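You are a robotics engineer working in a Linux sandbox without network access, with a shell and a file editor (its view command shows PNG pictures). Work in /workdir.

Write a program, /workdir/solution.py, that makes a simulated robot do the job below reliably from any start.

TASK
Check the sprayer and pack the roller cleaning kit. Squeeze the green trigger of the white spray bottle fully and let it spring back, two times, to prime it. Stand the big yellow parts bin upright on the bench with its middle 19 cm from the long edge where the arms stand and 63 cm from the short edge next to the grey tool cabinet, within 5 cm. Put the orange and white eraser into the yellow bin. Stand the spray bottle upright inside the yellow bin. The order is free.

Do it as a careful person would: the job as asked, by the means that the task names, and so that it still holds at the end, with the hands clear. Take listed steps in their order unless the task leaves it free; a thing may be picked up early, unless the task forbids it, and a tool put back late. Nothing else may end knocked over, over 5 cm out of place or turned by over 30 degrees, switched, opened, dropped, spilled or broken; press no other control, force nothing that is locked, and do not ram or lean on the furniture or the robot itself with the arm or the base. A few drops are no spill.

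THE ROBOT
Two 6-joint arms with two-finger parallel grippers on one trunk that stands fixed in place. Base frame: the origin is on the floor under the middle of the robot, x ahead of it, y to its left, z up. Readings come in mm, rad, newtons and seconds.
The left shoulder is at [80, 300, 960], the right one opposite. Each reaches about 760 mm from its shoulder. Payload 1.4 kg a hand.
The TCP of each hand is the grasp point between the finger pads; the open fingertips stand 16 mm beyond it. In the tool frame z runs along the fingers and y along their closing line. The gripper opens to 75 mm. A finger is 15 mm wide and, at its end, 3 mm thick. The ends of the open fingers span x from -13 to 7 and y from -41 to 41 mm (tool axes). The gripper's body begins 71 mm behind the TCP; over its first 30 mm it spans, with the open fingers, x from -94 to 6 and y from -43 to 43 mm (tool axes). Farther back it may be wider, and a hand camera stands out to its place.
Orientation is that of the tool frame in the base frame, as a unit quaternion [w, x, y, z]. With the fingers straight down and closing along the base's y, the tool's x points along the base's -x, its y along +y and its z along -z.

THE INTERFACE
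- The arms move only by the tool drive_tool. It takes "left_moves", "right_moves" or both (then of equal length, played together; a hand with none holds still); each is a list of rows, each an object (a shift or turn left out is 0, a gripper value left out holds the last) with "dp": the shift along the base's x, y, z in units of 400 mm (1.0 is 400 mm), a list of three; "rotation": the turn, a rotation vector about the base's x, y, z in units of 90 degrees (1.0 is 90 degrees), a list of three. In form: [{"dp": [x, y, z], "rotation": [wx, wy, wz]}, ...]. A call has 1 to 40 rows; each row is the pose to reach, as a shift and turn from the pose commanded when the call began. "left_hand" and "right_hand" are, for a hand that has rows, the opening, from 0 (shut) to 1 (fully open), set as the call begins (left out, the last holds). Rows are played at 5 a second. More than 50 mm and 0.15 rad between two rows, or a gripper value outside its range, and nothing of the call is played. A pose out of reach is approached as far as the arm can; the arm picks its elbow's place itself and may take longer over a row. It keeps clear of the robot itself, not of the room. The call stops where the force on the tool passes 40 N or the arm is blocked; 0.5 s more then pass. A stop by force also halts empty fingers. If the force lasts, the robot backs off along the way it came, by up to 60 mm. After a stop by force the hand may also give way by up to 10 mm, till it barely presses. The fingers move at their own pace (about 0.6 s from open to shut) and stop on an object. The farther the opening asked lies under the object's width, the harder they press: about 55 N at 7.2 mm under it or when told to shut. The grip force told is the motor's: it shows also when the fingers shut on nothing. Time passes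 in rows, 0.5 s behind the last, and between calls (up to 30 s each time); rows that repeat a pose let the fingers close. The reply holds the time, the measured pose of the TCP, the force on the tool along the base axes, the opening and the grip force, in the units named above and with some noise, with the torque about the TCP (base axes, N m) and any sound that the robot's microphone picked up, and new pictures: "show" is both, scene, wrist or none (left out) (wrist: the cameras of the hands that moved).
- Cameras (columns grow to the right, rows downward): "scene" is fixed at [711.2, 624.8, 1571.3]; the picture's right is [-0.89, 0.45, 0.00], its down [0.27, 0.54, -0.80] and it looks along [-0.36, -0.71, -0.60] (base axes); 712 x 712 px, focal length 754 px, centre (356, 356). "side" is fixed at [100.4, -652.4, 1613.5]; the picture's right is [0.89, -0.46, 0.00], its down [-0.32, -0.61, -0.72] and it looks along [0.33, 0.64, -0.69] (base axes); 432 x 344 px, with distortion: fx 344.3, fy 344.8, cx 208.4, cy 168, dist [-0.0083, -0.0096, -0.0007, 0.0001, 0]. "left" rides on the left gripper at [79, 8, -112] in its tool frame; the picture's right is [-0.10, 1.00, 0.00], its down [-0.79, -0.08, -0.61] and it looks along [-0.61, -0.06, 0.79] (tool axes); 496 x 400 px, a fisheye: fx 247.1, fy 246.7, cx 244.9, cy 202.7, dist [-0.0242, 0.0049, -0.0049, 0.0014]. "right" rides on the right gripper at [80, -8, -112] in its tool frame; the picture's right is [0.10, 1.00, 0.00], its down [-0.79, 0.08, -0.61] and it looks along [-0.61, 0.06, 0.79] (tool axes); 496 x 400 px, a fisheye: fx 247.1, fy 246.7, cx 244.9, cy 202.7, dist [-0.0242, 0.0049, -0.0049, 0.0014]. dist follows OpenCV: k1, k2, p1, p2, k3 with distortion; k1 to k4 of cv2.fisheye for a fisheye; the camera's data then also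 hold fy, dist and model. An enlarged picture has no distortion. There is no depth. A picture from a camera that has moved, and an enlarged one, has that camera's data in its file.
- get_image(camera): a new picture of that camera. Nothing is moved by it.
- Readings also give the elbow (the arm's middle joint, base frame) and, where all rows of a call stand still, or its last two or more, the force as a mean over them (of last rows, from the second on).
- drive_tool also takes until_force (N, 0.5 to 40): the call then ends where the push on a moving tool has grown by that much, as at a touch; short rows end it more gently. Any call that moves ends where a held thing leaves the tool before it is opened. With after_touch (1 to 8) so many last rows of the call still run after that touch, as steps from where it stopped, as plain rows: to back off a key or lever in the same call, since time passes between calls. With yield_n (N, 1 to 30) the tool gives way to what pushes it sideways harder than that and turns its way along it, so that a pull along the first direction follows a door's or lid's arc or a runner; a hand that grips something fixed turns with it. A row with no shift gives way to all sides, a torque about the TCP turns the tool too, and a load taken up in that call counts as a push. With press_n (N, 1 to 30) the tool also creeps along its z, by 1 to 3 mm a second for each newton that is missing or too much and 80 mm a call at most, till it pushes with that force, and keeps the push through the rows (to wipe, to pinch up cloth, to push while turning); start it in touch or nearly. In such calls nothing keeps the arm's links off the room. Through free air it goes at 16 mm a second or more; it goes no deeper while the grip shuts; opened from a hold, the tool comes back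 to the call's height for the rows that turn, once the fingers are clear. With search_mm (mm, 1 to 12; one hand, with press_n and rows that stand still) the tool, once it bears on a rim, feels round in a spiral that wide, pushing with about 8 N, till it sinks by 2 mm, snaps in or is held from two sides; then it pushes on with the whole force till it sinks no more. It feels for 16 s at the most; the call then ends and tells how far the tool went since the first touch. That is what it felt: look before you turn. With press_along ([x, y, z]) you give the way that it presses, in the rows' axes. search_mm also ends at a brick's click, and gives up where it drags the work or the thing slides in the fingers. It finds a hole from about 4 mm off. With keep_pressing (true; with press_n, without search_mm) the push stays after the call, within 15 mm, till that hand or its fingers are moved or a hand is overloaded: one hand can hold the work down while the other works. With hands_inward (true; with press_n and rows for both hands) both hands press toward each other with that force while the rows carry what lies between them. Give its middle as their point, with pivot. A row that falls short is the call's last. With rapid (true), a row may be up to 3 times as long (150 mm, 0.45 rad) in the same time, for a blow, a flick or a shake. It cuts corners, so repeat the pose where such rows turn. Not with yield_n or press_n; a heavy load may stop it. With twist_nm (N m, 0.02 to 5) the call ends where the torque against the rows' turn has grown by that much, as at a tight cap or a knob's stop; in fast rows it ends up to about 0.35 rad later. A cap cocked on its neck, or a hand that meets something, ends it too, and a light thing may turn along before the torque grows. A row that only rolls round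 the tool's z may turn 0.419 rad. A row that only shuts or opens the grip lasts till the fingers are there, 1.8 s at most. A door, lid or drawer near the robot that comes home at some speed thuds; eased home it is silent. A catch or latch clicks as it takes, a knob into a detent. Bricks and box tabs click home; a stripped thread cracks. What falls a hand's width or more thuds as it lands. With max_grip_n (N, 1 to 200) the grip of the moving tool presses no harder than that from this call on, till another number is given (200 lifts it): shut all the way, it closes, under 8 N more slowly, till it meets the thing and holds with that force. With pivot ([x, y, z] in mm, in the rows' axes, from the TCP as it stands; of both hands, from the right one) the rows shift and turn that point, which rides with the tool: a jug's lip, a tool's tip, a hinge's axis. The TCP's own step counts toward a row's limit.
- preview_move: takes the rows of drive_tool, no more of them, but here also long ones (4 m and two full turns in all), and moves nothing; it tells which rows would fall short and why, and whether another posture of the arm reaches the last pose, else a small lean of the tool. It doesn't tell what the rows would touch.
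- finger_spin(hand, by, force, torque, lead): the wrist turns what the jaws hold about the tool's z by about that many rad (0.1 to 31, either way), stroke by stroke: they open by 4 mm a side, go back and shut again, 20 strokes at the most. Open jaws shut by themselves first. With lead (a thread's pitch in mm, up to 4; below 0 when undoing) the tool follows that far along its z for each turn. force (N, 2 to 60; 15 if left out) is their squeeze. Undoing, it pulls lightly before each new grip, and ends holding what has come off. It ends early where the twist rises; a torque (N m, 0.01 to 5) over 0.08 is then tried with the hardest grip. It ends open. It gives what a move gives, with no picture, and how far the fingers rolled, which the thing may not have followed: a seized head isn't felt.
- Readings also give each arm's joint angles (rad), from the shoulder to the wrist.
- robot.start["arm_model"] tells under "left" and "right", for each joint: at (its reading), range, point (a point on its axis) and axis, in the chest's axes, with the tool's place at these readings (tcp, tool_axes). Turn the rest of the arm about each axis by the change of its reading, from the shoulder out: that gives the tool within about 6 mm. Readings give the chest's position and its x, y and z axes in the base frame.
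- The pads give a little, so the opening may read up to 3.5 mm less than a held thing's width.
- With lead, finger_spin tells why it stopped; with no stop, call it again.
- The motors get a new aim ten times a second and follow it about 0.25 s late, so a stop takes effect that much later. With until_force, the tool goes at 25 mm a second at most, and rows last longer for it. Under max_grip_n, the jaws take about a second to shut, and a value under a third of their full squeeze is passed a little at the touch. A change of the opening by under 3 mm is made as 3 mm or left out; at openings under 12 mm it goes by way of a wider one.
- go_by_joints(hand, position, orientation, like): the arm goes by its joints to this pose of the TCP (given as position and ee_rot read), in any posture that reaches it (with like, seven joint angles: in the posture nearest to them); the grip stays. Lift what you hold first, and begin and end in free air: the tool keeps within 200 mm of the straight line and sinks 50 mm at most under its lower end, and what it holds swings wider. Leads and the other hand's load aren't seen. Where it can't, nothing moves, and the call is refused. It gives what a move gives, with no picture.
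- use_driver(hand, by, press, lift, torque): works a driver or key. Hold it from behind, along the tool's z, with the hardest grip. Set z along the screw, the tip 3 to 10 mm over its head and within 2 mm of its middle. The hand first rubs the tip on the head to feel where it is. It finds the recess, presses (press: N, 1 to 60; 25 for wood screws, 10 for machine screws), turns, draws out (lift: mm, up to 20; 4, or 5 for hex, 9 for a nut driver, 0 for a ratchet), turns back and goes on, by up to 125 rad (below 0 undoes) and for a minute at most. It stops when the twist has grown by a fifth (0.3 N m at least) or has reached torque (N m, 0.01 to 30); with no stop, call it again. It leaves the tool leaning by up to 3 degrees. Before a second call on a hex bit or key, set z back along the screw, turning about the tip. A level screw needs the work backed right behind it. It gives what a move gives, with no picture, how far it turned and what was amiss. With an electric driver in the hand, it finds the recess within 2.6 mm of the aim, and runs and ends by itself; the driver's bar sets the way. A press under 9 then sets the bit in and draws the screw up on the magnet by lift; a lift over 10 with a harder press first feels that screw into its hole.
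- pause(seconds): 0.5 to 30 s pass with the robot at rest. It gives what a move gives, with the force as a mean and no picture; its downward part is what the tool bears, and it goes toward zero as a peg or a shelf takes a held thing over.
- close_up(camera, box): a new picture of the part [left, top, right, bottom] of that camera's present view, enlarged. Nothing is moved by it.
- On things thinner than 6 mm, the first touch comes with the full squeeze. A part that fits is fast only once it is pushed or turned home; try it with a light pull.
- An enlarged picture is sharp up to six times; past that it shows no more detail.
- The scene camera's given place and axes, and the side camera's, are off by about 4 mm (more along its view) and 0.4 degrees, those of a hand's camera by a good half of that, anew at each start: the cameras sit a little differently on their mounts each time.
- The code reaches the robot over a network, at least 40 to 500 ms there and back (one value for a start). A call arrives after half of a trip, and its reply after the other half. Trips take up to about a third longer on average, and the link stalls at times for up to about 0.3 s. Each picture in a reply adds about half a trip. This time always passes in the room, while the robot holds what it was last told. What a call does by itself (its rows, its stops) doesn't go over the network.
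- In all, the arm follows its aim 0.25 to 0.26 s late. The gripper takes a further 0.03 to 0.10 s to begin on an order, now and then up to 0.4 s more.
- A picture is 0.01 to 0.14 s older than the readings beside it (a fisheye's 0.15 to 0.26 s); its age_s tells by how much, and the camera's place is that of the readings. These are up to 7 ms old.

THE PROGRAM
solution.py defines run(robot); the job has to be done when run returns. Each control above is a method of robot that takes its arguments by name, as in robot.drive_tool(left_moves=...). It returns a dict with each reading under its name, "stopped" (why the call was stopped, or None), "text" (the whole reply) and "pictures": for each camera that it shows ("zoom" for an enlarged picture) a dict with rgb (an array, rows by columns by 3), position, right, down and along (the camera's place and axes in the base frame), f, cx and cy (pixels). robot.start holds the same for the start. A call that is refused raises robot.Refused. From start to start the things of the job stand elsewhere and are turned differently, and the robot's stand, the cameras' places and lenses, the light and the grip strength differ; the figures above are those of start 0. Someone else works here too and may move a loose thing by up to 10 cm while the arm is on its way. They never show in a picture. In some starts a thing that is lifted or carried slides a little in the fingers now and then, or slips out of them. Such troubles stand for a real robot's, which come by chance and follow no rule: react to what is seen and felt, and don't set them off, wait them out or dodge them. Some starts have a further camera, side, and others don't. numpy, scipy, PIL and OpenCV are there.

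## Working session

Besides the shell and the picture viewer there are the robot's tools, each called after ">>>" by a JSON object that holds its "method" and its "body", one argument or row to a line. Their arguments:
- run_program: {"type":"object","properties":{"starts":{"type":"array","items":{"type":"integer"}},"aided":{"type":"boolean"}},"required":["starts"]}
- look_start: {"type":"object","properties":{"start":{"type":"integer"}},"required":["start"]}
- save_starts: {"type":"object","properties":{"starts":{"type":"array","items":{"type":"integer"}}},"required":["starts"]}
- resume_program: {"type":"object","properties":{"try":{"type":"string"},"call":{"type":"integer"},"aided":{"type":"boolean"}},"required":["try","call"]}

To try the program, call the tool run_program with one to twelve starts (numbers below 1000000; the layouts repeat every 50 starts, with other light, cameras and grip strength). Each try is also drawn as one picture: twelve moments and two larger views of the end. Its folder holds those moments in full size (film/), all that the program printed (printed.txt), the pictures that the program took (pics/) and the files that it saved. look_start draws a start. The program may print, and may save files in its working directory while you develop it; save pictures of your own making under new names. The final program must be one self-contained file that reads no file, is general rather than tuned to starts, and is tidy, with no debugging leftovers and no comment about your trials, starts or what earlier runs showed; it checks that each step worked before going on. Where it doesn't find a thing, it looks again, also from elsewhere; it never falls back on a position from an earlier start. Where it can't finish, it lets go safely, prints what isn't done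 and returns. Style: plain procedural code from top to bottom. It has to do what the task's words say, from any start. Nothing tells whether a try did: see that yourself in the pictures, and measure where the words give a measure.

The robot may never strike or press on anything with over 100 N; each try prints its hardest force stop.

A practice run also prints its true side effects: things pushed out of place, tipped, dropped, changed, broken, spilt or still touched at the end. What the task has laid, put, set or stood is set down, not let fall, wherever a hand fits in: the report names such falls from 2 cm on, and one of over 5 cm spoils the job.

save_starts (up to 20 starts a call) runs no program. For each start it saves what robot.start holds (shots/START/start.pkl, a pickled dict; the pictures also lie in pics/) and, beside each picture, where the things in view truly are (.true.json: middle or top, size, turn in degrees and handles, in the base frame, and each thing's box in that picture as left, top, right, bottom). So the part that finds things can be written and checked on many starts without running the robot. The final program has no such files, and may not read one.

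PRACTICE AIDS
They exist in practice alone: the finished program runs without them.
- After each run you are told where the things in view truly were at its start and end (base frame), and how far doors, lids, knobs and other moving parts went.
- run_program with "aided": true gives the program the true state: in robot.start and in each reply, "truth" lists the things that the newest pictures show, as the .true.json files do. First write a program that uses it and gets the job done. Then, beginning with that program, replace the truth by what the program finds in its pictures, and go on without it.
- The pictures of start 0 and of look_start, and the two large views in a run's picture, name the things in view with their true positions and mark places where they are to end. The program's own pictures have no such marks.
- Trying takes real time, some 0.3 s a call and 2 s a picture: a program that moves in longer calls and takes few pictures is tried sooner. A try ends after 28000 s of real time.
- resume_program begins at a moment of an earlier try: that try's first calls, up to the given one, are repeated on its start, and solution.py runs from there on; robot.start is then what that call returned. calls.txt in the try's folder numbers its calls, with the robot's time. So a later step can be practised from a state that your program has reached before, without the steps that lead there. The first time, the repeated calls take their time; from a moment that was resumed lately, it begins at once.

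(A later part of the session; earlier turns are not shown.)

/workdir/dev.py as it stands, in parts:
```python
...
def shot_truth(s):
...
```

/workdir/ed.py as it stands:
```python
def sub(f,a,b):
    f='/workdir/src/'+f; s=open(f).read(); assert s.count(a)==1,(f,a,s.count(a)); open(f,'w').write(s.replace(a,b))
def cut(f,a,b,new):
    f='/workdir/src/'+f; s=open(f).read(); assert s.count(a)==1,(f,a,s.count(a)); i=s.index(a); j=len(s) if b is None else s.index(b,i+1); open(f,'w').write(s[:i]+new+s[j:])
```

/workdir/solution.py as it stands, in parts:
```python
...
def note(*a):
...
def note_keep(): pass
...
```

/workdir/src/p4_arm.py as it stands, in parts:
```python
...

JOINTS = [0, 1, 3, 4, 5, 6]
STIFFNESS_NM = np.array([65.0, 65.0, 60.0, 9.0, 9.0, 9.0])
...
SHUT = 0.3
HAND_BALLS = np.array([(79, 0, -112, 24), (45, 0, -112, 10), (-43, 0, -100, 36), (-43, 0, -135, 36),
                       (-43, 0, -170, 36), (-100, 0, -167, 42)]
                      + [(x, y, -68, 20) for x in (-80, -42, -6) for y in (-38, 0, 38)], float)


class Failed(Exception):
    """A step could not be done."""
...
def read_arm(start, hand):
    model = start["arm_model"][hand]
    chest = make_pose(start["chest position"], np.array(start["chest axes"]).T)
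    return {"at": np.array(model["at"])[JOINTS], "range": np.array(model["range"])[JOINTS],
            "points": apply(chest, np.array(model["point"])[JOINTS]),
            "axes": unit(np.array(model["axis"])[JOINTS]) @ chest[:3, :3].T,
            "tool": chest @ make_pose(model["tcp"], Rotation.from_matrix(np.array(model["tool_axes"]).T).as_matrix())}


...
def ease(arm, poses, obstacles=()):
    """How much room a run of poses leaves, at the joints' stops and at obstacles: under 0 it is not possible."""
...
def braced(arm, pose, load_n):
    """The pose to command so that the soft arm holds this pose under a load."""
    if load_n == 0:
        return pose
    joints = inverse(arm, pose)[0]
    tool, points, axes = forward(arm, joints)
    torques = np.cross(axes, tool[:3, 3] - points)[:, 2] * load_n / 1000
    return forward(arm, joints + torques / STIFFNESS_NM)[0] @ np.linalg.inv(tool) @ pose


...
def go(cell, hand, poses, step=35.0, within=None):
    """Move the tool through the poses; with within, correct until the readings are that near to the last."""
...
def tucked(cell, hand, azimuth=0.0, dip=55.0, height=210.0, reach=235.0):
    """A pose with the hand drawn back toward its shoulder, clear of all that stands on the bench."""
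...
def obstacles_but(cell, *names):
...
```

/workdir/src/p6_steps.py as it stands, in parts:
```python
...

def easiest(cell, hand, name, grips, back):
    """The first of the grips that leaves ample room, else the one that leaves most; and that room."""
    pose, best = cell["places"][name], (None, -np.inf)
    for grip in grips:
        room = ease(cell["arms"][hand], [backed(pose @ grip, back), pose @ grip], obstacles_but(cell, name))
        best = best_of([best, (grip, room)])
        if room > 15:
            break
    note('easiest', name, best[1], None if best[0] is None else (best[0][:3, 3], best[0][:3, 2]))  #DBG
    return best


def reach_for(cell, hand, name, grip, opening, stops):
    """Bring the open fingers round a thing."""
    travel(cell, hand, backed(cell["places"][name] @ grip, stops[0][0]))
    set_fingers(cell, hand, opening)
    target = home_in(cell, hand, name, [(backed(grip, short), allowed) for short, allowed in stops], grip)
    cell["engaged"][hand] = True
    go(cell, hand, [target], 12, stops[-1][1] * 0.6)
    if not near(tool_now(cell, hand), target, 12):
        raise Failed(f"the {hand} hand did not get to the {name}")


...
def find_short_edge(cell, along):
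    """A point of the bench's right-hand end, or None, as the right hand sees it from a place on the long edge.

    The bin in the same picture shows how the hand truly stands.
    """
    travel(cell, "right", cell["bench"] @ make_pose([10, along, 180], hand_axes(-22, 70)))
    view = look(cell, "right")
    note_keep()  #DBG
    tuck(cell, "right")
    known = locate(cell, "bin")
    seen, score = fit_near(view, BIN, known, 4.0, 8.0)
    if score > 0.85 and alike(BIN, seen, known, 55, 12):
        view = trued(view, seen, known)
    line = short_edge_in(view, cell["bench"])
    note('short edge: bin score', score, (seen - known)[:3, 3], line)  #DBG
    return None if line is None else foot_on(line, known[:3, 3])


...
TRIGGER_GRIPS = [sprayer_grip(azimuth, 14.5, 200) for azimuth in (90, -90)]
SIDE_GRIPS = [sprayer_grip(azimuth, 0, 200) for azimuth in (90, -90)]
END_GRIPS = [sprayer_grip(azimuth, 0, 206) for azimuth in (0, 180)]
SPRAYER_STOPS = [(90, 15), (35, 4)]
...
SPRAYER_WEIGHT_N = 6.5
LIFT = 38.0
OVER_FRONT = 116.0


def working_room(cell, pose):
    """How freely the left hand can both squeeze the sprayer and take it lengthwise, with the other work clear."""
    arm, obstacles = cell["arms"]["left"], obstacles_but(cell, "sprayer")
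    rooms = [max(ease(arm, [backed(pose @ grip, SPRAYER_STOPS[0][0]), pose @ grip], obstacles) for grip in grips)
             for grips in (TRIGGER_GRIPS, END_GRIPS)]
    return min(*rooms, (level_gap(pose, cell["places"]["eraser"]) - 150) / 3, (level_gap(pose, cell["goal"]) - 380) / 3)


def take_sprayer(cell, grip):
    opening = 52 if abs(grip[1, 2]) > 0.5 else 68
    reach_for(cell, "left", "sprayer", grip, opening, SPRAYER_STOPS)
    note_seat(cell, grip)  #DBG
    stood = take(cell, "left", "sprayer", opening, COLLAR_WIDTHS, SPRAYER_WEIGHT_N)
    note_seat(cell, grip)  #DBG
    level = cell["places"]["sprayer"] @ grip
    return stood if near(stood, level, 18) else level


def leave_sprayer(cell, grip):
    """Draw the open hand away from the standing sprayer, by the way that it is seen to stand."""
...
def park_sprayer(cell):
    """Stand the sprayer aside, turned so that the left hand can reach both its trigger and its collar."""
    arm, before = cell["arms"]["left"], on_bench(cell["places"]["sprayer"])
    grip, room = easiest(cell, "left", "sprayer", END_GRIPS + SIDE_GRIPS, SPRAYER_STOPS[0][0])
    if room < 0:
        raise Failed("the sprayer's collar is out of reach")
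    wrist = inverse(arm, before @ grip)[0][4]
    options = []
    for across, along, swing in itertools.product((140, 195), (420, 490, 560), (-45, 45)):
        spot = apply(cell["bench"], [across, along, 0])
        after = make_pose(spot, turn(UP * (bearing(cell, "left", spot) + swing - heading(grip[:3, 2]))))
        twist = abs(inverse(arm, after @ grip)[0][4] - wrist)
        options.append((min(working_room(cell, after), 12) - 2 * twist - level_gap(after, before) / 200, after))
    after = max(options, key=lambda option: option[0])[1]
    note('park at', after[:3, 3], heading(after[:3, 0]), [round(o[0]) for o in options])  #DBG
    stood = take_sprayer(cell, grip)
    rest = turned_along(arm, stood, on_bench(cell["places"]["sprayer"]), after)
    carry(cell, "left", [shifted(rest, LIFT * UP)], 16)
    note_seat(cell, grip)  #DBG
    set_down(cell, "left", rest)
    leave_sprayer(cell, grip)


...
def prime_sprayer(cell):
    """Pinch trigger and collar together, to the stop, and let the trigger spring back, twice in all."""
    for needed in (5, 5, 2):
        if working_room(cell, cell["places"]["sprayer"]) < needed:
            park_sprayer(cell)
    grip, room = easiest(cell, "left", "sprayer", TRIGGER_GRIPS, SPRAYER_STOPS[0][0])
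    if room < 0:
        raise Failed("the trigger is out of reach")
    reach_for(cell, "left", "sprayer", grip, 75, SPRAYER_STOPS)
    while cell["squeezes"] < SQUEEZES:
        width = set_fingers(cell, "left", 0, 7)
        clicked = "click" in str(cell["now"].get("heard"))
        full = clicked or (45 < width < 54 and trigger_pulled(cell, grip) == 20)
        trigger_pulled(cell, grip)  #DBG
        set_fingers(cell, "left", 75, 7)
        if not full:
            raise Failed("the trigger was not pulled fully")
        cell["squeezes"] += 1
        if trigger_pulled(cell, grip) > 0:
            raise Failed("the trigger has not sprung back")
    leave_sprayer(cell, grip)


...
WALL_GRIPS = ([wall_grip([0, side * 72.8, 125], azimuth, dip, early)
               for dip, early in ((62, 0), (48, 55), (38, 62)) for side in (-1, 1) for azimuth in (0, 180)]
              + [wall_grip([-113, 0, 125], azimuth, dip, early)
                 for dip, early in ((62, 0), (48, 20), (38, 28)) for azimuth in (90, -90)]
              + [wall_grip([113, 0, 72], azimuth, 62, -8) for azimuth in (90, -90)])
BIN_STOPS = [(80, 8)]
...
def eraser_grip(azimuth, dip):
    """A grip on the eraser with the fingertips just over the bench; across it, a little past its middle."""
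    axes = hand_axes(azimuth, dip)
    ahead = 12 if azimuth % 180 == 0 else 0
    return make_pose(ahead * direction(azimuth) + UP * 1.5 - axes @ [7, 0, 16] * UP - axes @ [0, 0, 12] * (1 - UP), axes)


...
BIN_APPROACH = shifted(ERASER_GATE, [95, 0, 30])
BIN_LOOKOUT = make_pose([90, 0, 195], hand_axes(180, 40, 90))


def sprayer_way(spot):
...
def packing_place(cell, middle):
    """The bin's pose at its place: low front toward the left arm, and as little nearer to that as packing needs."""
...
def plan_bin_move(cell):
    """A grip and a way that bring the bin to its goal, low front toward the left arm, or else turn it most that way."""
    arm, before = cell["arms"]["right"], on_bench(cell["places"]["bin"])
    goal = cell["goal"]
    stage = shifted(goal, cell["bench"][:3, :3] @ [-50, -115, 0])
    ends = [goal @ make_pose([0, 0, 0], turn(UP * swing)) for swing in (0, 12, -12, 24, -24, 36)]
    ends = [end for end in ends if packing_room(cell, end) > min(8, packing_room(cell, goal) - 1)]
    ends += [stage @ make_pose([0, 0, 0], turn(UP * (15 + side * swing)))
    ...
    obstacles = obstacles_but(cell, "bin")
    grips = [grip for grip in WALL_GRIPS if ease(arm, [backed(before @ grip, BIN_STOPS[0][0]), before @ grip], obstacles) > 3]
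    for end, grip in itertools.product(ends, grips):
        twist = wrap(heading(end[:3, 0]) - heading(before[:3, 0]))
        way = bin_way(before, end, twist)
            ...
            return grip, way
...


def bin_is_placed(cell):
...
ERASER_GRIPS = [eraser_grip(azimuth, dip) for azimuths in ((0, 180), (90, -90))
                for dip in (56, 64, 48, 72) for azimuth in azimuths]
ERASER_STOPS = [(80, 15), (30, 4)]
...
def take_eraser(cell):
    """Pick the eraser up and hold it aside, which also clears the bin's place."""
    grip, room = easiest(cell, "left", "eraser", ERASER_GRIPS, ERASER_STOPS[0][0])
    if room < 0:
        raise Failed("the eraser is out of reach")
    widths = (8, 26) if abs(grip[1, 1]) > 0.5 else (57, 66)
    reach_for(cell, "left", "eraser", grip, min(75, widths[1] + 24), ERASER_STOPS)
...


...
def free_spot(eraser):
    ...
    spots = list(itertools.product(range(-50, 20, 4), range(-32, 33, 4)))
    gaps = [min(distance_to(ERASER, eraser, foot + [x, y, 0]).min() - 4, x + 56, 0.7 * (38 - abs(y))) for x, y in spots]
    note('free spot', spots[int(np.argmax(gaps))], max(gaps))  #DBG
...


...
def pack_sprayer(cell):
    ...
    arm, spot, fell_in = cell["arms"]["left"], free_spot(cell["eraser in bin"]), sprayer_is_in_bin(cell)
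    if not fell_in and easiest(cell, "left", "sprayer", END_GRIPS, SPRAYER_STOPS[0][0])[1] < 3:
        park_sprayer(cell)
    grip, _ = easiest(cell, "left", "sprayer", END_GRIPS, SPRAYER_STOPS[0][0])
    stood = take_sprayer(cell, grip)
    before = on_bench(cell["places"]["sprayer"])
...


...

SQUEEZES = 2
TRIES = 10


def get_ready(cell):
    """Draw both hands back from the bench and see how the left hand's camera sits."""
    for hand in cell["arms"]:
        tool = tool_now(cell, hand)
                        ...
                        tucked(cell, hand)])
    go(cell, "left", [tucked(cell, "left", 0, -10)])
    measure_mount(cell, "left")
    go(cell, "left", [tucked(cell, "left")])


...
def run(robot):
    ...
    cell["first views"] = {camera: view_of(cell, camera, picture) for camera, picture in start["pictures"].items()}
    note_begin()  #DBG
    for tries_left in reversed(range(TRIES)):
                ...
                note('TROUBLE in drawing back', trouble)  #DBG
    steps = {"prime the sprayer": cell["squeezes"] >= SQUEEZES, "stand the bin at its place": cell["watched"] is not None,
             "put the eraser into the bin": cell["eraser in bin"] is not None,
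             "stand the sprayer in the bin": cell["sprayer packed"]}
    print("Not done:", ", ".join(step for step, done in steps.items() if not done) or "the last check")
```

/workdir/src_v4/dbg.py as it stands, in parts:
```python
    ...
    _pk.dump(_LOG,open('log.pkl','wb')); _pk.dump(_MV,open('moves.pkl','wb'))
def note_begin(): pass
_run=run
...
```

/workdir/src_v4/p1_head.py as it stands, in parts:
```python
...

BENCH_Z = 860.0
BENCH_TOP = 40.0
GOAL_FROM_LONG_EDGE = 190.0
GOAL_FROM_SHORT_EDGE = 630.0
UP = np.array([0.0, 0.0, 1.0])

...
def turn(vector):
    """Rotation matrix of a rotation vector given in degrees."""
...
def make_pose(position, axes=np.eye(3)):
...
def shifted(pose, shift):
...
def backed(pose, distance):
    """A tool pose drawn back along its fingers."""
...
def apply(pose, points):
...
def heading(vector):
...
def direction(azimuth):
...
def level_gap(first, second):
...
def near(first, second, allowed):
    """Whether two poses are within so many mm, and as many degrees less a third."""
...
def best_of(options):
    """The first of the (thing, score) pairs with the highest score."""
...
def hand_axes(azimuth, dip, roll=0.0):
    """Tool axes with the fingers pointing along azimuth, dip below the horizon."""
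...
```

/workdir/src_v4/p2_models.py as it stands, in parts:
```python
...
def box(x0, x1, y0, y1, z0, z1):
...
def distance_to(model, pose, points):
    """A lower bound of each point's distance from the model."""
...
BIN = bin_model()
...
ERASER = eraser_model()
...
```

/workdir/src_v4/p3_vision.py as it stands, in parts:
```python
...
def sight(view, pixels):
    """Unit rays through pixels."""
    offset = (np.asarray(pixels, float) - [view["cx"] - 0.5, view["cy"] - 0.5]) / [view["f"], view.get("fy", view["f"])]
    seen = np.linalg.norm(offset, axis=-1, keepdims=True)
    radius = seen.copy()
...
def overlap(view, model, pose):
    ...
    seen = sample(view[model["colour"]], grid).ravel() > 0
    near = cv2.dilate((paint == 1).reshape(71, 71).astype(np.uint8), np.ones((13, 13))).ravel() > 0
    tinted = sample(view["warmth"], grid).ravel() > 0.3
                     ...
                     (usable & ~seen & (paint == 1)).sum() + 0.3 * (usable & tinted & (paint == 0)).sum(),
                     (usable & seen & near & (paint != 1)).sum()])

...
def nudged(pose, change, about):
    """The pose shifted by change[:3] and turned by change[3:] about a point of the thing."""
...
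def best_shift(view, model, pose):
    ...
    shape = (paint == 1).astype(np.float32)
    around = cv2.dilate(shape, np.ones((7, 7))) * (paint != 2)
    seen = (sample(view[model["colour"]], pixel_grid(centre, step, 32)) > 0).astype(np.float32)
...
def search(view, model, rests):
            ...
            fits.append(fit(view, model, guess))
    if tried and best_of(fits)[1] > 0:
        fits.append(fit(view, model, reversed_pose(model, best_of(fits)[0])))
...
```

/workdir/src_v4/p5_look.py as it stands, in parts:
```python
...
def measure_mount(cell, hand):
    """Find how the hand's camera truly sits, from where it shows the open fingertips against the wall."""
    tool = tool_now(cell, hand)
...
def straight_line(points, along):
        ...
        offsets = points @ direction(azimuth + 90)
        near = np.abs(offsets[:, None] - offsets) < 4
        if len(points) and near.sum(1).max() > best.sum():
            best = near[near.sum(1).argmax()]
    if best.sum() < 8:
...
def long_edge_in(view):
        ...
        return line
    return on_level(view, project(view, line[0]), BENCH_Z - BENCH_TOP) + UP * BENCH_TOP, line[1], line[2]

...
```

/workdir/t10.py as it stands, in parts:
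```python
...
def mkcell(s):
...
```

```bash
cd /workdir && cat > t36.py <<'EOF'
from t10 import *
for s in range(20):
    c=mkcell(s); T=shot_truth(s); k=[n for n in T if 'strip' in n][0]; sx,sy=(T[k].get('centre') or T[k]['top'])[:2]
    print(s,(int(sx),int(sy)),*['%s %s %4.0f |'%(n,(p[:2,3]-[sx,sy]).round(),heading(p[:3,0])) for n,p in c['places'].items()])
EOF
python3 t36.py; grep -h -B3 "TROUBLE the .* is not where" runs/01*/dbg.txt | grep "#" | cut -c1-150
```

```text
0 (460, 150) bin [  11. -380.]  -88 | sprayer [ 96. 107.]  105 | eraser [-11. 105.] -153 |
1 (510, 150) bin [  20. -420.] -180 | sprayer [125. 130.]  -17 | eraser [-5. 69.]  156 |
2 (510, 100) bin [ -35. -440.]   92 | sprayer [103. 136.] -172 | eraser [-50. -52.]  -55 |
3 (510, 150) bin [  22. -399.] -179 | sprayer [122. 157.] -106 | eraser [-63. -41.]  149 |
4 (460, 150) bin [  -1. -379.]    1 | sprayer [ 71. 178.] -167 | eraser [-16.  49.]  -43 |
5 (510, 150) bin [ -51. -373.]   91 | sprayer [ 28. 197.]  120 | eraser [-30.  46.]  134 |
6 (510, 150) bin [  22. -367.]   -1 | sprayer [-38. 128.]   72 | eraser [ 31. -59.]  -29 |
7 (510, 150) bin [  20. -420.] -180 | sprayer [ 18. 105.] -156 | eraser [-29. -33.]  -13 |
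8 (510, 150) bin [   1. -407.] -179 | sprayer [ 32. 136.]  -69 | eraser [-73.  40.] -143 |
9 (510, 100) bin [  20. -420.] -180 | sprayer [36.  8.]   63 | eraser [ -92. -107.]  -63 |
10 (510, 150) bin [  79. -323.]  -89 | sprayer [ 15. 161.] -137 | eraser [18. -4.]  177 |
11 (510, 150) bin [   7. -497.]  -91 | sprayer [115.   4.] -172 | eraser [-92.  59.]  -78 |
12 (510, 150) bin [  25. -534.] -180 | sprayer [-7. 48.]  124 | eraser [-108.    1.]  -60 |
13 (510, 100) bin [ -44. -351.]    0 | sprayer [ 58. 220.]    5 | eraser [-66. 148.] -136 |
14 (510, 150) bin [  20. -420.] -180 | sprayer [117. -33.] -148 | eraser [-106.  103.]  -56 |
15 (460, 150) bin [  20. -420.] -180 | sprayer [-1. 70.]   82 | eraser [-78. -40.]  128 |
16 (460, 150) bin [ -21. -460.] -179 | sprayer [122. -20.]  137 | eraser [-57.  61.]   31 |
17 (510, 200) bin [  23. -518.]   89 | sprayer [-18.  86.]   34 | eraser [16.  1.]   -3 |
18 (510, 200) bin [  64. -492.]  -93 | sprayer [ 83. 103.]  -48 | eraser [-106.  -78.]   -4 |
19 (460, 200) bin [  70. -443.]  -90 | sprayer [ 37. 118.]   19 | eraser [-78.  79.]  138 |
  #20 left eraser [463.6  43.6 863.7] y-55 lean [ 1.7 -2.4] s 0.00 T [516, 76] y-60.0 t0 z860.0
  #21 left eraser [486.1 192.  858.2] y135 lean [ 2.7 -1. ] s 0.00 T [568, 238] y135.0 t0 z860.0
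  #29 right bin [ 555.  -292.8  860.1] y-177 lean [0.7 0.4] s 0.96 T [552, -304] y-89.0 t0 z860.0
  #22 left sprayer [567.9 435.2 894.9] y-140 lean [-2.9  2.9] s 0.88 T [585, 435] y40.0 t0 z860.0
  #23 left eraser [381.  280.1 859.3] y137 lean [ 3.6 -0.4] s 0.00 T [467, 287] y132.0 t0 z860.0
  #27 right bin [ 549.9 -220.4  850.1] y-94 lean [ 3.  -2.2] s 0.97 T [545, -219] y-3.0 t0 z860.0
  #22 left eraser [527.1 206.7 860.8] y-24 lean [ 0.2 -0.2] s 0.00 T [441, 248] y156.0 t0 z860.0
  #27 left eraser [445.8 198.4 867.1] y-40 lean [-2.1  1.4] s 0.00 T [466, 277] y-49.0 t0 z860.0
  #15 left sprayer [574.1 424.1 866.6] y58 lean [-0.9 -4.5] s 0.52 T [581, 425] y-119.0 t0 z860.0
  #27 right bin [ 558.1 -385.7  867. ] y-180 lean [-0.4  0.7] s 0.96 T [557, -381] y-90.0 t0 z860.0
  #24 left eraser [525.3 197.5 859.9] y1 lean [-0.1  0.3] s 0.00 T [604, 264] y0.0 t0 z860.0
```

```bash
cd /workdir && python3 - <<'EOF'
from ed import *
sub('p6_steps.py','''    gaps = [min(distance_to(ERASER, eraser, foot + [x, y, 0]).min() - 4, x + 56, 0.7 * (38 - abs(y))) for x, y in spots]''',
'''    gaps = [min(distance_to(ERASER, eraser, foot + [x, y, 0]).min() + 2, x + 50, 0.6 * (38 - abs(y))) for x, y in spots]''')
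EOF
cat > t37.py <<'EOF'
from t10 import *
import sys, dev
from multiprocessing import Pool
base=mkcell(0)
def one(seed):
    r=np.random.default_rng(seed); cell=dict(base); dist=seed%2
    sx=r.choice([460,510,510]); sy=r.choice([100,150,150,200])
    cell['bench']=make_pose([sx-130,0,860]); cell['goal']=packing_place(cell,np.array([sx+60,sy-220,860.])+[*r.normal(0,7,2),0])
    def jolt(): 
        return direction(r.uniform(0,360))*r.uniform(50,100)*dist
    def P(x,y,yaw): return make_pose([sx+x,sy+y,860],turn(UP*yaw))
    while True:
        b=shifted(P(r.uniform(-55,85),r.uniform(-545,-315),r.choice([0,90,180,270])+r.uniform(-4,4)),jolt())
        s=shifted(P(r.uniform(-45,130),r.uniform(-45,230),r.uniform(0,360)),jolt())
        e=shifted(P(r.uniform(-112,35),r.uniform(-115,155),r.uniform(0,360)),jolt())
        if level_gap(s,e)>85 and e[0,3]>sx-115 and s[0,3]>sx-80 and apply(b,box(-116,116,-74,74,0,1))[:,0].min()>sx-140 and distance_to(BIN,b,[e[:3,3]]).min()>40 and distance_to(BIN,b,[s[:3,3]]).min()>60: break
    cell['places']={'bin':b,'sprayer':s,'eraser':e}; out=[]
    work=working_room(cell,s); g,room=easiest(cell,'left','sprayer',END_GRIPS+SIDE_GRIPS,90)
    if work<5:
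        if room<3: out.append('SPRAYER %.0f at %s %.0f'%(room,s[:2,3].round(),heading(s[:3,0])))
        cell['places']['sprayer']=make_pose([sx+65,420,860],turn(UP*55))
    g,room=easiest(cell,'left','eraser',ERASER_GRIPS,80)
    if room<3: out.append('ERASER %.0f at %s %.0f'%(room,e[:2,3].round(),heading(e[:3,0])))
    n=0
    try:
        for n in range(5):
            if bin_is_placed(cell): break
            g,way=plan_bin_move(cell); cell['places']['bin']=nudged(way[-1],np.r_[r.normal(0,4,2),0,0,0,r.normal(0,2)],np.zeros(3))
        if n>=3: out.append('BIN %d moves from %s %.0f'%(n,b[:2,3].round(),heading(b[:3,0])))
    except Failed: out.append('BIN none from %s %.0f (move %d)'%(b[:2,3].round(),heading(b[:3,0]),n))
    return seed,dist,(int(sx),int(sy)),out,n
if __name__=='__main__':
    with Pool(os.cpu_count()) as p: R=p.map(one,range(int(sys.argv[1])))
    for r in sorted(R,key=lambda r:(r[1],r[3])):
        if r[3]: print(*r[:4])
    for d in (0,1): print(d,np.bincount([r[4] for r in R if r[1]==d]))
EOF
nproc; time OMP_NUM_THREADS=1 python3 t37.py 400
```

```text
2
176 0 (460, 200) ['ERASER -1 at [489. 347.] -108']
21 1 (460, 200) ['ERASER -1 at [512. 363.] 80']
191 1 (460, 200) ['ERASER -1 at [527. 323.] 94']
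153 1 (510, 200) ['ERASER -1 at [534. 362.] 138']
51 1 (510, 200) ['ERASER -1 at [543. 352.] 33']
165 1 (510, 150) ['ERASER -1 at [561. 340.] -176']
93 1 (510, 200) ['ERASER -1 at [566. 338.] -144']
381 1 (510, 200) ['ERASER -8 at [538. 394.] 157']
0 [  0 105  95]
1 [  0  99 101]
real	1m32.079s
user	2m56.068s
sys	0m0.079s
```

```bash
cd /workdir && python3 - <<'EOF'
from ed import *
# head
sub('p1_head.py','''BENCH_Z = 860.0
BENCH_TOP = 40.0
GOAL_FROM_LONG_EDGE = 190.0
GOAL_FROM_SHORT_EDGE = 630.0
UP =''','''SQUEEZES = 2
GOAL_FROM_LONG_EDGE = 190.0
GOAL_FROM_SHORT_EDGE = 630.0
BENCH_Z = 860.0
BENCH_THICKNESS = 40.0
TRIES = 10
UP =''')
sub('p5_look.py','BENCH_Z - BENCH_TOP) + UP * BENCH_TOP, line[1], line[2]','BENCH_Z - BENCH_THICKNESS) + UP * BENCH_THICKNESS, *line[1:]')
sub('p6_steps.py','''SQUEEZES = 2
TRIES = 10


def get_ready''','def get_ready')
# vision
sub('p3_vision.py','if tried and best_of(fits)[1] > 0:','if best_of(fits)[1] > 0:')
sub('p3_vision.py','    near = cv2.dilate(','    around = cv2.dilate(')
sub('p3_vision.py','(usable & seen & near & (paint != 1))','(usable & seen & around & (paint != 1))')
sub('p3_vision.py','''    offset = (np.asarray(pixels, float) - [view["cx"] - 0.5, view["cy"] - 0.5]) / [view["f"], view.get("fy", view["f"])]
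''','''    offset = (np.asarray(pixels, float) + 0.5 - [view["cx"], view["cy"]]) / [view["f"], view.get("fy", view["f"])]
''')
sub('p5_look.py','''        near = np.abs(offsets[:, None] - offsets) < 4
        if len(points) and near.sum(1).max() > best.sum():
            best = near[near.sum(1).argmax()]''','''        close = np.abs(offsets[:, None] - offsets) < 4
        if len(points) and close.sum(1).max() > best.sum():
            best = close[close.sum(1).argmax()]''')
sub('p5_look.py','''where it shows the open fingertips against the wall."""''','''where it shows the open fingertips. Tells whether it did."""''')
# arm
cut('p4_arm.py','JOINTS = [0, 1, 3, 4, 5, 6]','HAND_BALLS =','''JOINTS = [0, 1, 3, 4, 5, 6]  # the readings' third angle is no joint
STIFFNESS = np.array([65.0, 65.0, 60.0, 9.0, 9.0, 9.0])  # N m per rad
MOTORS_SHARE = 0.8  # of a load on an arm that has sunk to rest; friction bears the remainder
DROOP = 3.0  # of a hand under its own weight, beyond what the motors read
SHUT = 0.3  # the opening of empty fingers
''')
sub('p4_arm.py','torques / STIFFNESS_NM','torques / STIFFNESS')
sub('p4_arm.py','''for y in (-38, 0, 38)], float)
''','''for y in (-38, 0, 38)], float)  # x, y, z, radius
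''')
sub('p4_arm.py','''    chest = make_pose(start["chest position"], np.array(start["chest axes"]).T)
''','''    chest = make_pose(start["chest position"], np.array(start["chest axes"]).T)
    tool = make_pose(model["tcp"], Rotation.from_matrix(np.array(model["tool_axes"]).T).as_matrix())
''')
sub('p4_arm.py',''' @ chest[:3, :3].T,
            "tool": chest @ make_pose(model["tcp"], Rotation.from_matrix(np.array(model["tool_axes"]).T).as_matrix())}''',''' @ chest[:3, :3].T, "tool": chest @ tool}''')
# steps
cut('p6_steps.py','def easiest(','def reach_for(','''LIFT = 38.0


def easiest(cell, name, grips, stops):
    """The first of the left hand's grips that leaves ample room, else the one that leaves most; and that room."""
    pose, best = cell["places"][name], (None, -np.inf)
    for grip in grips:
        room = ease(cell["arms"]["left"], [backed(pose @ grip, stops[0][0]), pose @ grip], obstacles_but(cell, name))
        best = best_of([best, (grip, room)])
        if room > 15:
            break
    note('easiest', name, best[1], None if best[0] is None else (best[0][:3, 3], best[0][:3, 2]))  #DBG
    return best


def choose_grip(cell, name, grips, stops):
    grip, room = easiest(cell, name, grips, stops)
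    if room < 0:
        raise Failed(f"the {name} is out of reach")
    return grip


''')
sub('p6_steps.py','''    """Bring the open fingers round a thing."""''','''    """Bring the open fingers round a thing. stops: where to look, as mm short of the grip and mm of error allowed."""''')
sub('p6_steps.py','''LIFT = 38.0
OVER_FRONT = 116.0
''','')
sub('p6_steps.py','''BIN_LOOKOUT = make_pose([90, 0, 195], hand_axes(180, 40, 90))
''','''BIN_LOOKOUT = make_pose([90, 0, 195], hand_axes(180, 40, 90))
OVER_FRONT = 116.0
''')
sub('p6_steps.py','''    grip, room = easiest(cell, "left", "sprayer", END_GRIPS + SIDE_GRIPS, SPRAYER_STOPS[0][0])
    if room < 0:
        raise Failed("the sprayer's collar is out of reach")
''','''    grip = choose_grip(cell, "sprayer", END_GRIPS + SIDE_GRIPS, SPRAYER_STOPS)
''')
sub('p6_steps.py','''    grip, room = easiest(cell, "left", "sprayer", TRIGGER_GRIPS, SPRAYER_STOPS[0][0])
    if room < 0:
        raise Failed("the trigger is out of reach")
''','''    grip = choose_grip(cell, "sprayer", TRIGGER_GRIPS, SPRAYER_STOPS)
''')
sub('p6_steps.py','''    grip, room = easiest(cell, "left", "eraser", ERASER_GRIPS, ERASER_STOPS[0][0])
    if room < 0:
        raise Failed("the eraser is out of reach")
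''','''    crowded = level_gap(cell["places"]["eraser"], cell["places"]["sprayer"]) < 160
    if crowded and easiest(cell, "eraser", ERASER_GRIPS, ERASER_STOPS)[1] < 10:
        park_sprayer(cell)
    grip = choose_grip(cell, "eraser", ERASER_GRIPS, ERASER_STOPS)
''')
sub('p6_steps.py','''easiest(cell, "left", "sprayer", END_GRIPS, SPRAYER_STOPS[0][0])[1] < 3:
        park_sprayer(cell)
    grip, _ = easiest(cell, "left", "sprayer", END_GRIPS, SPRAYER_STOPS[0][0])
''','''easiest(cell, "sprayer", END_GRIPS, SPRAYER_STOPS)[1] < 3:
        park_sprayer(cell)
    grip = choose_grip(cell, "sprayer", END_GRIPS, SPRAYER_STOPS)
''')
sub('p6_steps.py','''    go(cell, "left", [tucked(cell, "left", 0, -10)])
    measure_mount(cell, "left")
''','''    for azimuth, dip in ((0, -10), (-20, -20), (20, -5)):
        go(cell, "left", [tucked(cell, "left", azimuth, dip)])
        if measure_mount(cell, "left"):
            break
''')
sub('p6_steps.py','''    note_keep()  #DBG
''','')
sub('p6_steps.py','''    grips = [grip for grip in WALL_GRIPS if ease(arm, [backed(before @ grip, BIN_STOPS[0][0]), before @ grip], obstacles) > 3]
''','''    grips = [grip for grip in WALL_GRIPS
             if ease(arm, [backed(before @ grip, BIN_STOPS[0][0]), before @ grip], obstacles) > 3]
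''')
sub('p6_steps.py','''    return make_pose(ahead * direction(azimuth) + UP * 1.5 - axes @ [7, 0, 16] * UP - axes @ [0, 0, 12] * (1 - UP), axes)
''','''    tips = axes @ [7, 0, 16] * UP + axes @ [0, 0, 12] * (1 - UP)
    return make_pose(ahead * direction(azimuth) + UP * 1.5 - tips, axes)
''')
sub('p6_steps.py','''    return min(*rooms, (level_gap(pose, cell["places"]["eraser"]) - 150) / 3, (level_gap(pose, cell["goal"]) - 380) / 3)
''','''    gaps = [level_gap(pose, cell["places"]["eraser"]) - 150, level_gap(pose, cell["goal"]) - 380]
    return min(*rooms, min(gaps) / 3)
''')
sub('p6_steps.py','''    gaps = [min(distance_to(ERASER, eraser, foot + [x, y, 0]).min() + 2, x + 50, 0.6 * (38 - abs(y))) for x, y in spots]''',
'''    gaps = [min(distance_to(ERASER, eraser, foot + [x, y, 0]).min() + 2, x + 50, 0.6 * (38 - abs(y)))
            for x, y in spots]''')
sub('p6_steps.py','''    steps = {"prime the sprayer": cell["squeezes"] >= SQUEEZES, "stand the bin at its place": cell["watched"] is not None,
''','''    steps = {"prime the sprayer": cell["squeezes"] >= SQUEEZES,
             "stand the bin at its place": cell["watched"] is not None,
''')
EOF
python3 build.py && awk 'length>120 {print FILENAME": "FNR": "length}' solution.py; python3 -m pyflakes solution.py 2>&1 | head; wc solution.py
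```

```text
python3.13: No module named pyflakes
 1445  8314 66295 solution.py
```

```bash
cd /workdir && python3 - <<'EOF'
from ed import *
sub('p6_steps.py','note_begin()  #DBG','note_begin(cell)  #DBG')
sub('dbg.py','def note_begin(): pass','''NOFIXED=True
def note_begin(cell):
    if NOFIXED: cell["fixed cameras"]=[]''')
EOF
python3 build.py dbg; sed -i "s/easiest(cell,'left','sprayer',END_GRIPS+SIDE_GRIPS,90)/easiest(cell,'sprayer',END_GRIPS+SIDE_GRIPS,SPRAYER_STOPS)/; s/easiest(cell,'left','eraser',ERASER_GRIPS,80)/easiest(cell,'eraser',ERASER_GRIPS,ERASER_STOPS)/" t10.py t37.py
```

```text
(no output)
```

>>> {"method": "run_program", "body": {
  "starts": [100,102,106,111,112,117],
  "aided": true
}}

```text
start 100: the program ran to its end; ended at 279 s after 166 calls; force stops 0; side effects: none; picture: runs/014_start100/film.png
truly, at the start (base frame, mm): cleaner spray trigger middle [546.0, 296.0, 1085.0], turned to -0.0 degrees (shut 0.0, open 20.0); parts bin middle [471.0, -230.0, 922.0], turned 2.0 degrees; workbench front strip top [460.0, 150.0, 860.0], turned -90.0 degrees; eraser middle [449.0, 255.0, 866.0], turned -153.0 degrees; cleaner spray middle [555.0, 260.0, 995.0], turned -75.0 degrees; small hex key middle [641.0, -231.0, 861.0], turned -75.0 degrees; light test card middle [635.0, 480.0, 860.0], its own corners [[608.0, 523.0, 860.0], [614.0, 433.0, 860.0], [662.0, 437.0, 860.0], [656.0, 527.0, 860.0]], 100% lying open; yellow scoring disc middle [657.0, -470.0, 861.0], turned 110.0 degrees; blue disc right wing middle [645.0, -201.0, 861.0], turned to -0.0 degrees (shut 0.0, open 50.0); tommy bar middle [695.0, -320.0, 863.0], turned 8.0 degrees; blue disc right tip middle [669.0, -210.0, 861.0], turned to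 -0.0 degrees (shut 0.0, open 50.0); blue scoring disc middle [651.0, -168.0, 861.0], turned -50.0 degrees; blue disc left tip middle [689.0, -194.0, 861.0], turned to -0.0 degrees (shut 0.0, open 50.0); medium test card middle [635.0, 590.0, 860.0], its own corners [[616.0, 637.0, 860.0], [606.0, 548.0, 860.0], [654.0, 543.0, 860.0], [664.0, 632.0, 860.0]], 100% lying open; blue disc left wing middle [685.0, -169.0, 861.0], turned to -0.0 degrees (shut 0.0, open 50.0)
truly, at the end (base frame, mm): cleaner spray trigger middle [538.0, -83.0, 1089.0], turned to -0.0 degrees (shut 0.0, open 20.0); parts bin middle [526.0, -78.0, 922.0], turned -116.0 degrees; workbench front strip top [460.0, 150.0, 860.0], turned -90.0 degrees; eraser middle [473.0, -51.0, 870.0], turned 156.0 degrees; cleaner spray middle [571.0, -98.0, 999.0], turned -24.0 degrees; small hex key middle [641.0, -231.0, 861.0], turned -75.0 degrees; blue disc right wing middle [645.0, -201.0, 861.0], turned to -0.0 degrees (shut 0.0, open 50.0); blue scoring disc middle [651.0, -168.0, 861.0], turned -50.0 degrees
truly, parts that move: cleaner spray trigger turns from 0 (shut) to 20 (open) degrees: -0 at the start, -0 to 20 on the way, -0 at the end; blue disc right wing turns from 0 (shut) to 50 (open) degrees: -0 at the start, -0 to -0 on the way, -0 at the end; blue disc right tip turns from 0 (shut) to 50 (open) degrees: -0 at the start, -0 to -0 on the way, -0 at the end; blue disc left tip turns from 0 (shut) to 50 (open) degrees: -0 at the start, -0 to -0 on the way, -0 at the end; blue disc left wing turns from 0 (shut) to 50 (open) degrees: -0 at the start, -0 to -0 on the way, -0 at the end; yellow disc left wing turns from 0 (shut) to 50 (open) degrees: -0 at the start, -0 to -0 on the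 way, -0 at the end; left anvil wheel turns from 0 (shut) to 360 (open) degrees: -0 at the start, -0 to -0 on the way, -0 at the end; plain shaft turns from 0 (shut) to 360 (open) degrees: -0 at the start, -0 to -0 on the way, -0 at the end
Done: the sprayer is primed and stands, with the eraser, in the bin at its place.

start 102: the program ran to its end; ended at 325 s after 179 calls; force stops 0; side effects: none; picture: runs/014_start102/film.png
truly, at the start (base frame, mm): cleaner spray trigger middle [573.0, 231.0, 1085.0], turned to -0.0 degrees (shut 0.0, open 20.0); parts bin middle [475.0, -340.0, 922.0], turned -178.0 degrees; workbench front strip top [510.0, 100.0, 860.0], turned -90.0 degrees; eraser middle [460.0, 48.0, 866.0], turned -55.0 degrees; cleaner spray middle [610.0, 236.0, 995.0], turned 8.0 degrees; light test card middle [685.0, 430.0, 860.0], its own corners [[658.0, 473.0, 860.0], [664.0, 383.0, 860.0], [712.0, 387.0, 860.0], [706.0, 477.0, 860.0]], 100% lying open; medium test card middle [685.0, 540.0, 860.0], its own corners [[666.0, 587.0, 860.0], [656.0, 498.0, 860.0], [704.0, 493.0, 860.0], [714.0, 582.0, 860.0]], 100% lying open; small hex key middle [691.0, -281.0, 861.0], turned -75.0 degrees; blue disc right wing middle [695.0, -251.0, 861.0], turned to -0.0 degrees (shut 0.0, open 50.0); blue scoring disc middle [701.0, -218.0, 861.0], turned -50.0 degrees; blue disc right tip middle [719.0, -260.0, 861.0], turned to -0.0 degrees (shut 0.0, open 50.0); blue disc left wing middle [735.0, -219.0, 861.0], turned to -0.0 degrees (shut 0.0, open 50.0); blue disc left tip middle [739.0, -244.0, 861.0], turned to -0.0 degrees (shut 0.0, open 50.0); bone folder middle [774.0, 525.0, 863.0], turned -78.0 degrees; yellow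 disc left tip middle [680.0, -484.0, 861.0], turned to -0.0 degrees (shut 0.0, open 50.0)
truly, at the end (base frame, mm): cleaner spray trigger middle [574.0, -106.0, 1089.0], turned to -0.0 degrees (shut 0.0, open 20.0); parts bin middle [563.0, -109.0, 922.0], turned -132.0 degrees; workbench front strip top [510.0, 100.0, 860.0], turned -90.0 degrees; eraser middle [520.0, -69.0, 870.0], turned -42.0 degrees; cleaner spray middle [601.0, -131.0, 999.0], turned -44.0 degrees
truly, parts that move: cleaner spray trigger turns from 0 (shut) to 20 (open) degrees: -0 at the start, -0 to 20 on the way, -0 at the end; blue disc right wing turns from 0 (shut) to 50 (open) degrees: -0 at the start, -0 to -0 on the way, -0 at the end; blue disc right tip turns from 0 (shut) to 50 (open) degrees: -0 at the start, -0 to -0 on the way, -0 at the end; blue disc left wing turns from 0 (shut) to 50 (open) degrees: -0 at the start, -0 to -0 on the way, -0 at the end; blue disc left tip turns from 0 (shut) to 50 (open) degrees: -0 at the start, -0 to -0 on the way, -0 at the end; yellow disc left tip turns from 0 (shut) to 50 (open) degrees: -0 at the start, -0 to -0 on the way, -0 at the end; yellow disc left wing turns from 0 (shut) to 50 (open) degrees: -0 at the start, -0 to -0 on the way, -0 at the end; yellow disc right tip turns from 0 (shut) to 50 (open) degrees: -0 at the start, -0 to -0 on the way, -0 at the end
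Trouble: the left arm was stopped in row 24 (left hand): the held thing left the tool; the commanded pose is now the measured one.
Done: the sprayer is primed and stands, with the eraser, in the bin at its place.

start 106: the program ran to its end; ended at 286 s after 172 calls; force stops 0; side effects: none; picture: runs/014_start106/film.png
truly, at the start (base frame, mm): cleaner spray trigger middle [484.0, 316.0, 1085.0], turned to -0.0 degrees (shut 0.0, open 20.0); parts bin middle [532.0, -217.0, 922.0], turned 89.0 degrees; workbench front strip top [510.0, 150.0, 860.0], turned -90.0 degrees; eraser middle [541.0, 91.0, 866.0], turned -29.0 degrees; cleaner spray middle [473.0, 281.0, 995.0], turned -108.0 degrees; small hex key middle [691.0, -231.0, 861.0], turned -75.0 degrees; blue disc right wing middle [695.0, -201.0, 861.0], turned to -0.0 degrees (shut 0.0, open 50.0); blue scoring disc middle [701.0, -168.0, 861.0], turned -50.0 degrees; light test card middle [685.0, 480.0, 860.0], its own corners [[658.0, 523.0, 860.0], [664.0, 433.0, 860.0], [712.0, 437.0, 860.0], [706.0, 527.0, 860.0]], 100% lying open; blue disc right tip middle [719.0, -210.0, 861.0], turned to -0.0 degrees (shut 0.0, open 50.0); yellow scoring disc middle [707.0, -470.0, 861.0], turned 110.0 degrees; tommy bar middle [745.0, -320.0, 863.0], turned 8.0 degrees; blue disc left tip middle [739.0, -194.0, 861.0], turned to -0.0 degrees (shut 0.0, open 50.0); blue disc left wing middle [735.0, -169.0, 861.0], turned to -0.0 degrees (shut 0.0, open 50.0)
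truly, at the end (base frame, mm): cleaner spray trigger middle [632.0, -128.0, 1089.0], turned to -0.0 degrees (shut 0.0, open 20.0); parts bin middle [566.0, -78.0, 922.0], turned -131.0 degrees; workbench front strip top [510.0, 150.0, 860.0], turned -90.0 degrees; eraser middle [515.0, -31.0, 870.0], turned -41.0 degrees; cleaner spray middle [603.0, -105.0, 999.0], turned 141.0 degrees
truly, parts that move: cleaner spray trigger turns from 0 (shut) to 20 (open) degrees: -0 at the start, -0 to 20 on the way, -0 at the end; blue disc right wing turns from 0 (shut) to 50 (open) degrees: -0 at the start, -0 to -0 on the way, -0 at the end; blue disc right tip turns from 0 (shut) to 50 (open) degrees: -0 at the start, -0 to -0 on the way, -0 at the end; blue disc left tip turns from 0 (shut) to 50 (open) degrees: -0 at the start, -0 to -0 on the way, -0 at the end; blue disc left wing turns from 0 (shut) to 50 (open) degrees: -0 at the start, -0 to -0 on the way, -0 at the end; left anvil wheel turns from 0 (shut) to 360 (open) degrees: -0 at the start, -0 to -0 on the way, -0 at the end; plain shaft turns from 0 (shut) to 360 (open) degrees: -0 at the start, -0 to -0 on the way, -0 at the end; grooved roller turns from 0 (shut) to 360 (open) degrees: -0 at the start, -0 to -0 on the way, -0 at the end
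Done: the sprayer is primed and stands, with the eraser, in the bin at its place.

start 111: the program ran to its end; ended at 304 s after 172 calls; force stops 0; side effects: none; picture: runs/014_start111/film.png
truly, at the start (base frame, mm): cleaner spray trigger middle [585.0, 149.0, 1085.0], turned to -0.0 degrees (shut 0.0, open 20.0); parts bin middle [517.0, -347.0, 922.0], turned -1.0 degrees; workbench front strip top [510.0, 150.0, 860.0], turned -90.0 degrees; eraser middle [418.0, 209.0, 866.0], turned -78.0 degrees; cleaner spray middle [622.0, 154.0, 995.0], turned 8.0 degrees; light test card middle [685.0, 480.0, 860.0], its own corners [[658.0, 523.0, 860.0], [664.0, 433.0, 860.0], [712.0, 437.0, 860.0], [706.0, 527.0, 860.0]], 100% lying open; small hex key middle [691.0, -231.0, 861.0], turned -75.0 degrees; yellow disc left tip middle [680.0, -434.0, 861.0], turned to -0.0 degrees (shut 0.0, open 50.0); blue disc right wing middle [695.0, -201.0, 861.0], turned to -0.0 degrees (shut 0.0, open 50.0); yellow disc left wing middle [676.0, -459.0, 861.0], turned to -0.0 degrees (shut 0.0, open 50.0); medium test card middle [685.0, 590.0, 860.0], its own corners [[666.0, 637.0, 860.0], [656.0, 548.0, 860.0], [704.0, 543.0, 860.0], [714.0, 632.0, 860.0]], 100% lying open; blue scoring disc middle [701.0, -168.0, 861.0], turned -50.0 degrees; yellow disc right tip middle [705.0, -425.0, 861.0], turned to -0.0 degrees (shut 0.0, open 50.0); blue disc right tip middle [719.0, -210.0, 861.0], turned to -0.0 degrees (shut 0.0, open 50.0); yellow scoring disc middle [707.0, -470.0, 861.0], turned 110.0 degrees; tommy bar middle [745.0, -320.0, 863.0], turned 8.0 degrees
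truly, at the end (base frame, mm): cleaner spray trigger middle [588.0, -76.0, 1089.0], turned to -0.0 degrees (shut 0.0, open 20.0); parts bin middle [574.0, -74.0, 922.0], turned -125.0 degrees; workbench front strip top [510.0, 150.0, 860.0], turned -90.0 degrees; eraser middle [523.0, -39.0, 870.0], turned -35.0 degrees; cleaner spray middle [617.0, -98.0, 999.0], turned -37.0 degrees
truly, parts that move: cleaner spray trigger turns from 0 (shut) to 20 (open) degrees: -0 at the start, -0 to 20 on the way, -0 at the end; yellow disc left tip turns from 0 (shut) to 50 (open) degrees: -0 at the start, -0 to -0 on the way, -0 at the end; blue disc right wing turns from 0 (shut) to 50 (open) degrees: -0 at the start, -0 to -0 on the way, -0 at the end; yellow disc left wing turns from 0 (shut) to 50 (open) degrees: -0 at the start, -0 to -0 on the way, -0 at the end; yellow disc right tip turns from 0 (shut) to 50 (open) degrees: -0 at the start, -0 to -0 on the way, -0 at the end; blue disc right tip turns from 0 (shut) to 50 (open) degrees: -0 at the start, -0 to -0 on the way, -0 at the end; yellow disc right wing turns from 0 (shut) to 50 (open) degrees: -0 at the start, -0 to -0 on the way, -0 at the end; blue disc left tip turns from 0 (shut) to 50 (open) degrees: -0 at the start, -0 to -0 on the way, -0 at the end
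Done: the sprayer is primed and stands, with the eraser, in the bin at its place.

start 112: the program ran to its end; ended at 299 s after 159 calls; force stops 0; side effects: none; picture: runs/014_start112/film.png
truly, at the start (base frame, mm): cleaner spray trigger middle [480.0, 230.0, 1085.0], turned to -0.0 degrees (shut 0.0, open 20.0); parts bin middle [535.0, -384.0, 922.0], turned -90.0 degrees; workbench front strip top [510.0, 150.0, 860.0], turned -90.0 degrees; eraser middle [402.0, 151.0, 866.0], turned -60.0 degrees; cleaner spray middle [501.0, 200.0, 995.0], turned -56.0 degrees; small hex key middle [691.0, -231.0, 861.0], turned -75.0 degrees; yellow disc left tip middle [680.0, -434.0, 861.0], turned to -0.0 degrees (shut 0.0, open 50.0); yellow disc left wing middle [676.0, -459.0, 861.0], turned to -0.0 degrees (shut 0.0, open 50.0); blue disc right wing middle [695.0, -201.0, 861.0], turned to -0.0 degrees (shut 0.0, open 50.0); yellow disc right tip middle [705.0, -425.0, 861.0], turned to -0.0 degrees (shut 0.0, open 50.0); blue scoring disc middle [701.0, -168.0, 861.0], turned -50.0 degrees; light test card middle [685.0, 480.0, 860.0], its own corners [[658.0, 523.0, 860.0], [664.0, 433.0, 860.0], [712.0, 437.0, 860.0], [706.0, 527.0, 860.0]], 100% lying open; blue disc right tip middle [719.0, -210.0, 861.0], turned to -0.0 degrees (shut 0.0, open 50.0); yellow scoring disc middle [707.0, -470.0, 861.0], turned 110.0 degrees; tommy bar middle [745.0, -320.0, 863.0], turned 8.0 degrees; yellow disc right wing middle [724.0, -441.0, 861.0], turned to -0.0 degrees (shut 0.0, open 50.0)
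truly, at the end (base frame, mm): cleaner spray trigger middle [569.0, -56.0, 1089.0], turned to -0.0 degrees (shut 0.0, open 20.0); parts bin middle [571.0, -45.0, 922.0], turned -125.0 degrees; workbench front strip top [510.0, 150.0, 860.0], turned -90.0 degrees; eraser middle [521.0, -7.0, 870.0], turned -35.0 degrees; cleaner spray middle [598.0, -78.0, 999.0], turned -37.0 degrees
truly, parts that move: cleaner spray trigger turns from 0 (shut) to 20 (open) degrees: -0 at the start, -0 to 20 on the way, -0 at the end; yellow disc left tip turns from 0 (shut) to 50 (open) degrees: -0 at the start, -0 to -0 on the way, -0 at the end; yellow disc left wing turns from 0 (shut) to 50 (open) degrees: -0 at the start, -0 to -0 on the way, -0 at the end; blue disc right wing turns from 0 (shut) to 50 (open) degrees: -0 at the start, -0 to -0 on the way, -0 at the end; yellow disc right tip turns from 0 (shut) to 50 (open) degrees: -0 at the start, -0 to -0 on the way, -0 at the end; blue disc right tip turns from 0 (shut) to 50 (open) degrees: -0 at the start, -0 to -0 on the way, -0 at the end; yellow disc right wing turns from 0 (shut) to 50 (open) degrees: -0 at the start, -0 to -0 on the way, -0 at the end; blue disc left tip turns from 0 (shut) to 50 (open) degrees: -0 at the start, -0 to -0 on the way, -0 at the end
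Done: the sprayer is primed and stands, with the eraser, in the bin at its place.

start 117: the program ran to its end; ended at 264 s after 155 calls; force stops 0; side effects: none; picture: runs/014_start117/film.png
truly, at the start (base frame, mm): cleaner spray trigger middle [524.0, 309.0, 1085.0], turned to -0.0 degrees (shut 0.0, open 20.0); parts bin middle [533.0, -318.0, 922.0], turned 179.0 degrees; workbench front strip top [510.0, 200.0, 860.0], turned -90.0 degrees; eraser middle [526.0, 201.0, 866.0], turned -3.0 degrees; cleaner spray middle [494.0, 288.0, 995.0], turned -146.0 degrees; yellow disc left tip middle [680.0, -384.0, 861.0], turned to -0.0 degrees (shut 0.0, open 50.0); yellow disc left wing middle [676.0, -409.0, 861.0], turned to -0.0 degrees (shut 0.0, open 50.0); small hex key middle [691.0, -181.0, 861.0], turned -75.0 degrees; yellow disc right tip middle [705.0, -375.0, 861.0], turned to -0.0 degrees (shut 0.0, open 50.0); blue disc right wing middle [695.0, -151.0, 861.0], turned to -0.0 degrees (shut 0.0, open 50.0); yellow scoring disc middle [707.0, -420.0, 861.0], turned 110.0 degrees; yellow disc right wing middle [724.0, -391.0, 861.0], turned to -0.0 degrees (shut 0.0, open 50.0); blue scoring disc middle [701.0, -118.0, 861.0], turned -50.0 degrees; blue disc right tip middle [719.0, -160.0, 861.0], turned to -0.0 degrees (shut 0.0, open 50.0); tommy bar middle [745.0, -270.0, 863.0], turned 8.0 degrees; light test card middle [685.0, 530.0, 860.0], its own corners [[658.0, 573.0, 860.0], [664.0, 483.0, 860.0], [712.0, 487.0, 860.0], [706.0, 577.0, 860.0]], 100% lying open
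truly, at the end (base frame, mm): cleaner spray trigger middle [643.0, -77.0, 1089.0], turned to -0.0 degrees (shut 0.0, open 20.0); parts bin middle [576.0, -23.0, 922.0], turned -119.0 degrees; workbench front strip top [510.0, 200.0, 860.0], turned -90.0 degrees; eraser middle [521.0, 9.0, 870.0], turned -29.0 degrees; cleaner spray middle [610.0, -60.0, 999.0], turned 153.0 degrees
truly, parts that move: cleaner spray trigger turns from 0 (shut) to 20 (open) degrees: -0 at the start, -0 to 20 on the way, -0 at the end; yellow disc left tip turns from 0 (shut) to 50 (open) degrees: -0 at the start, -0 to -0 on the way, -0 at the end; yellow disc left wing turns from 0 (shut) to 50 (open) degrees: -0 at the start, -0 to -0 on the way, -0 at the end; yellow disc right tip turns from 0 (shut) to 50 (open) degrees: -0 at the start, -0 to -0 on the way, -0 at the end; blue disc right wing turns from 0 (shut) to 50 (open) degrees: -0 at the start, -0 to -0 on the way, -0 at the end; yellow disc right wing turns from 0 (shut) to 50 (open) degrees: -0 at the start, -0 to -0 on the way, -0 at the end; blue disc right tip turns from 0 (shut) to 50 (open) degrees: -0 at the start, -0 to -0 on the way, -0 at the end; plain shaft turns from 0 (shut) to 360 (open) degrees: -0 at the start, -0 to -0 on the way, -0 at the end
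Done: the sprayer is primed and stands, with the eraser, in the bin at its place.
```

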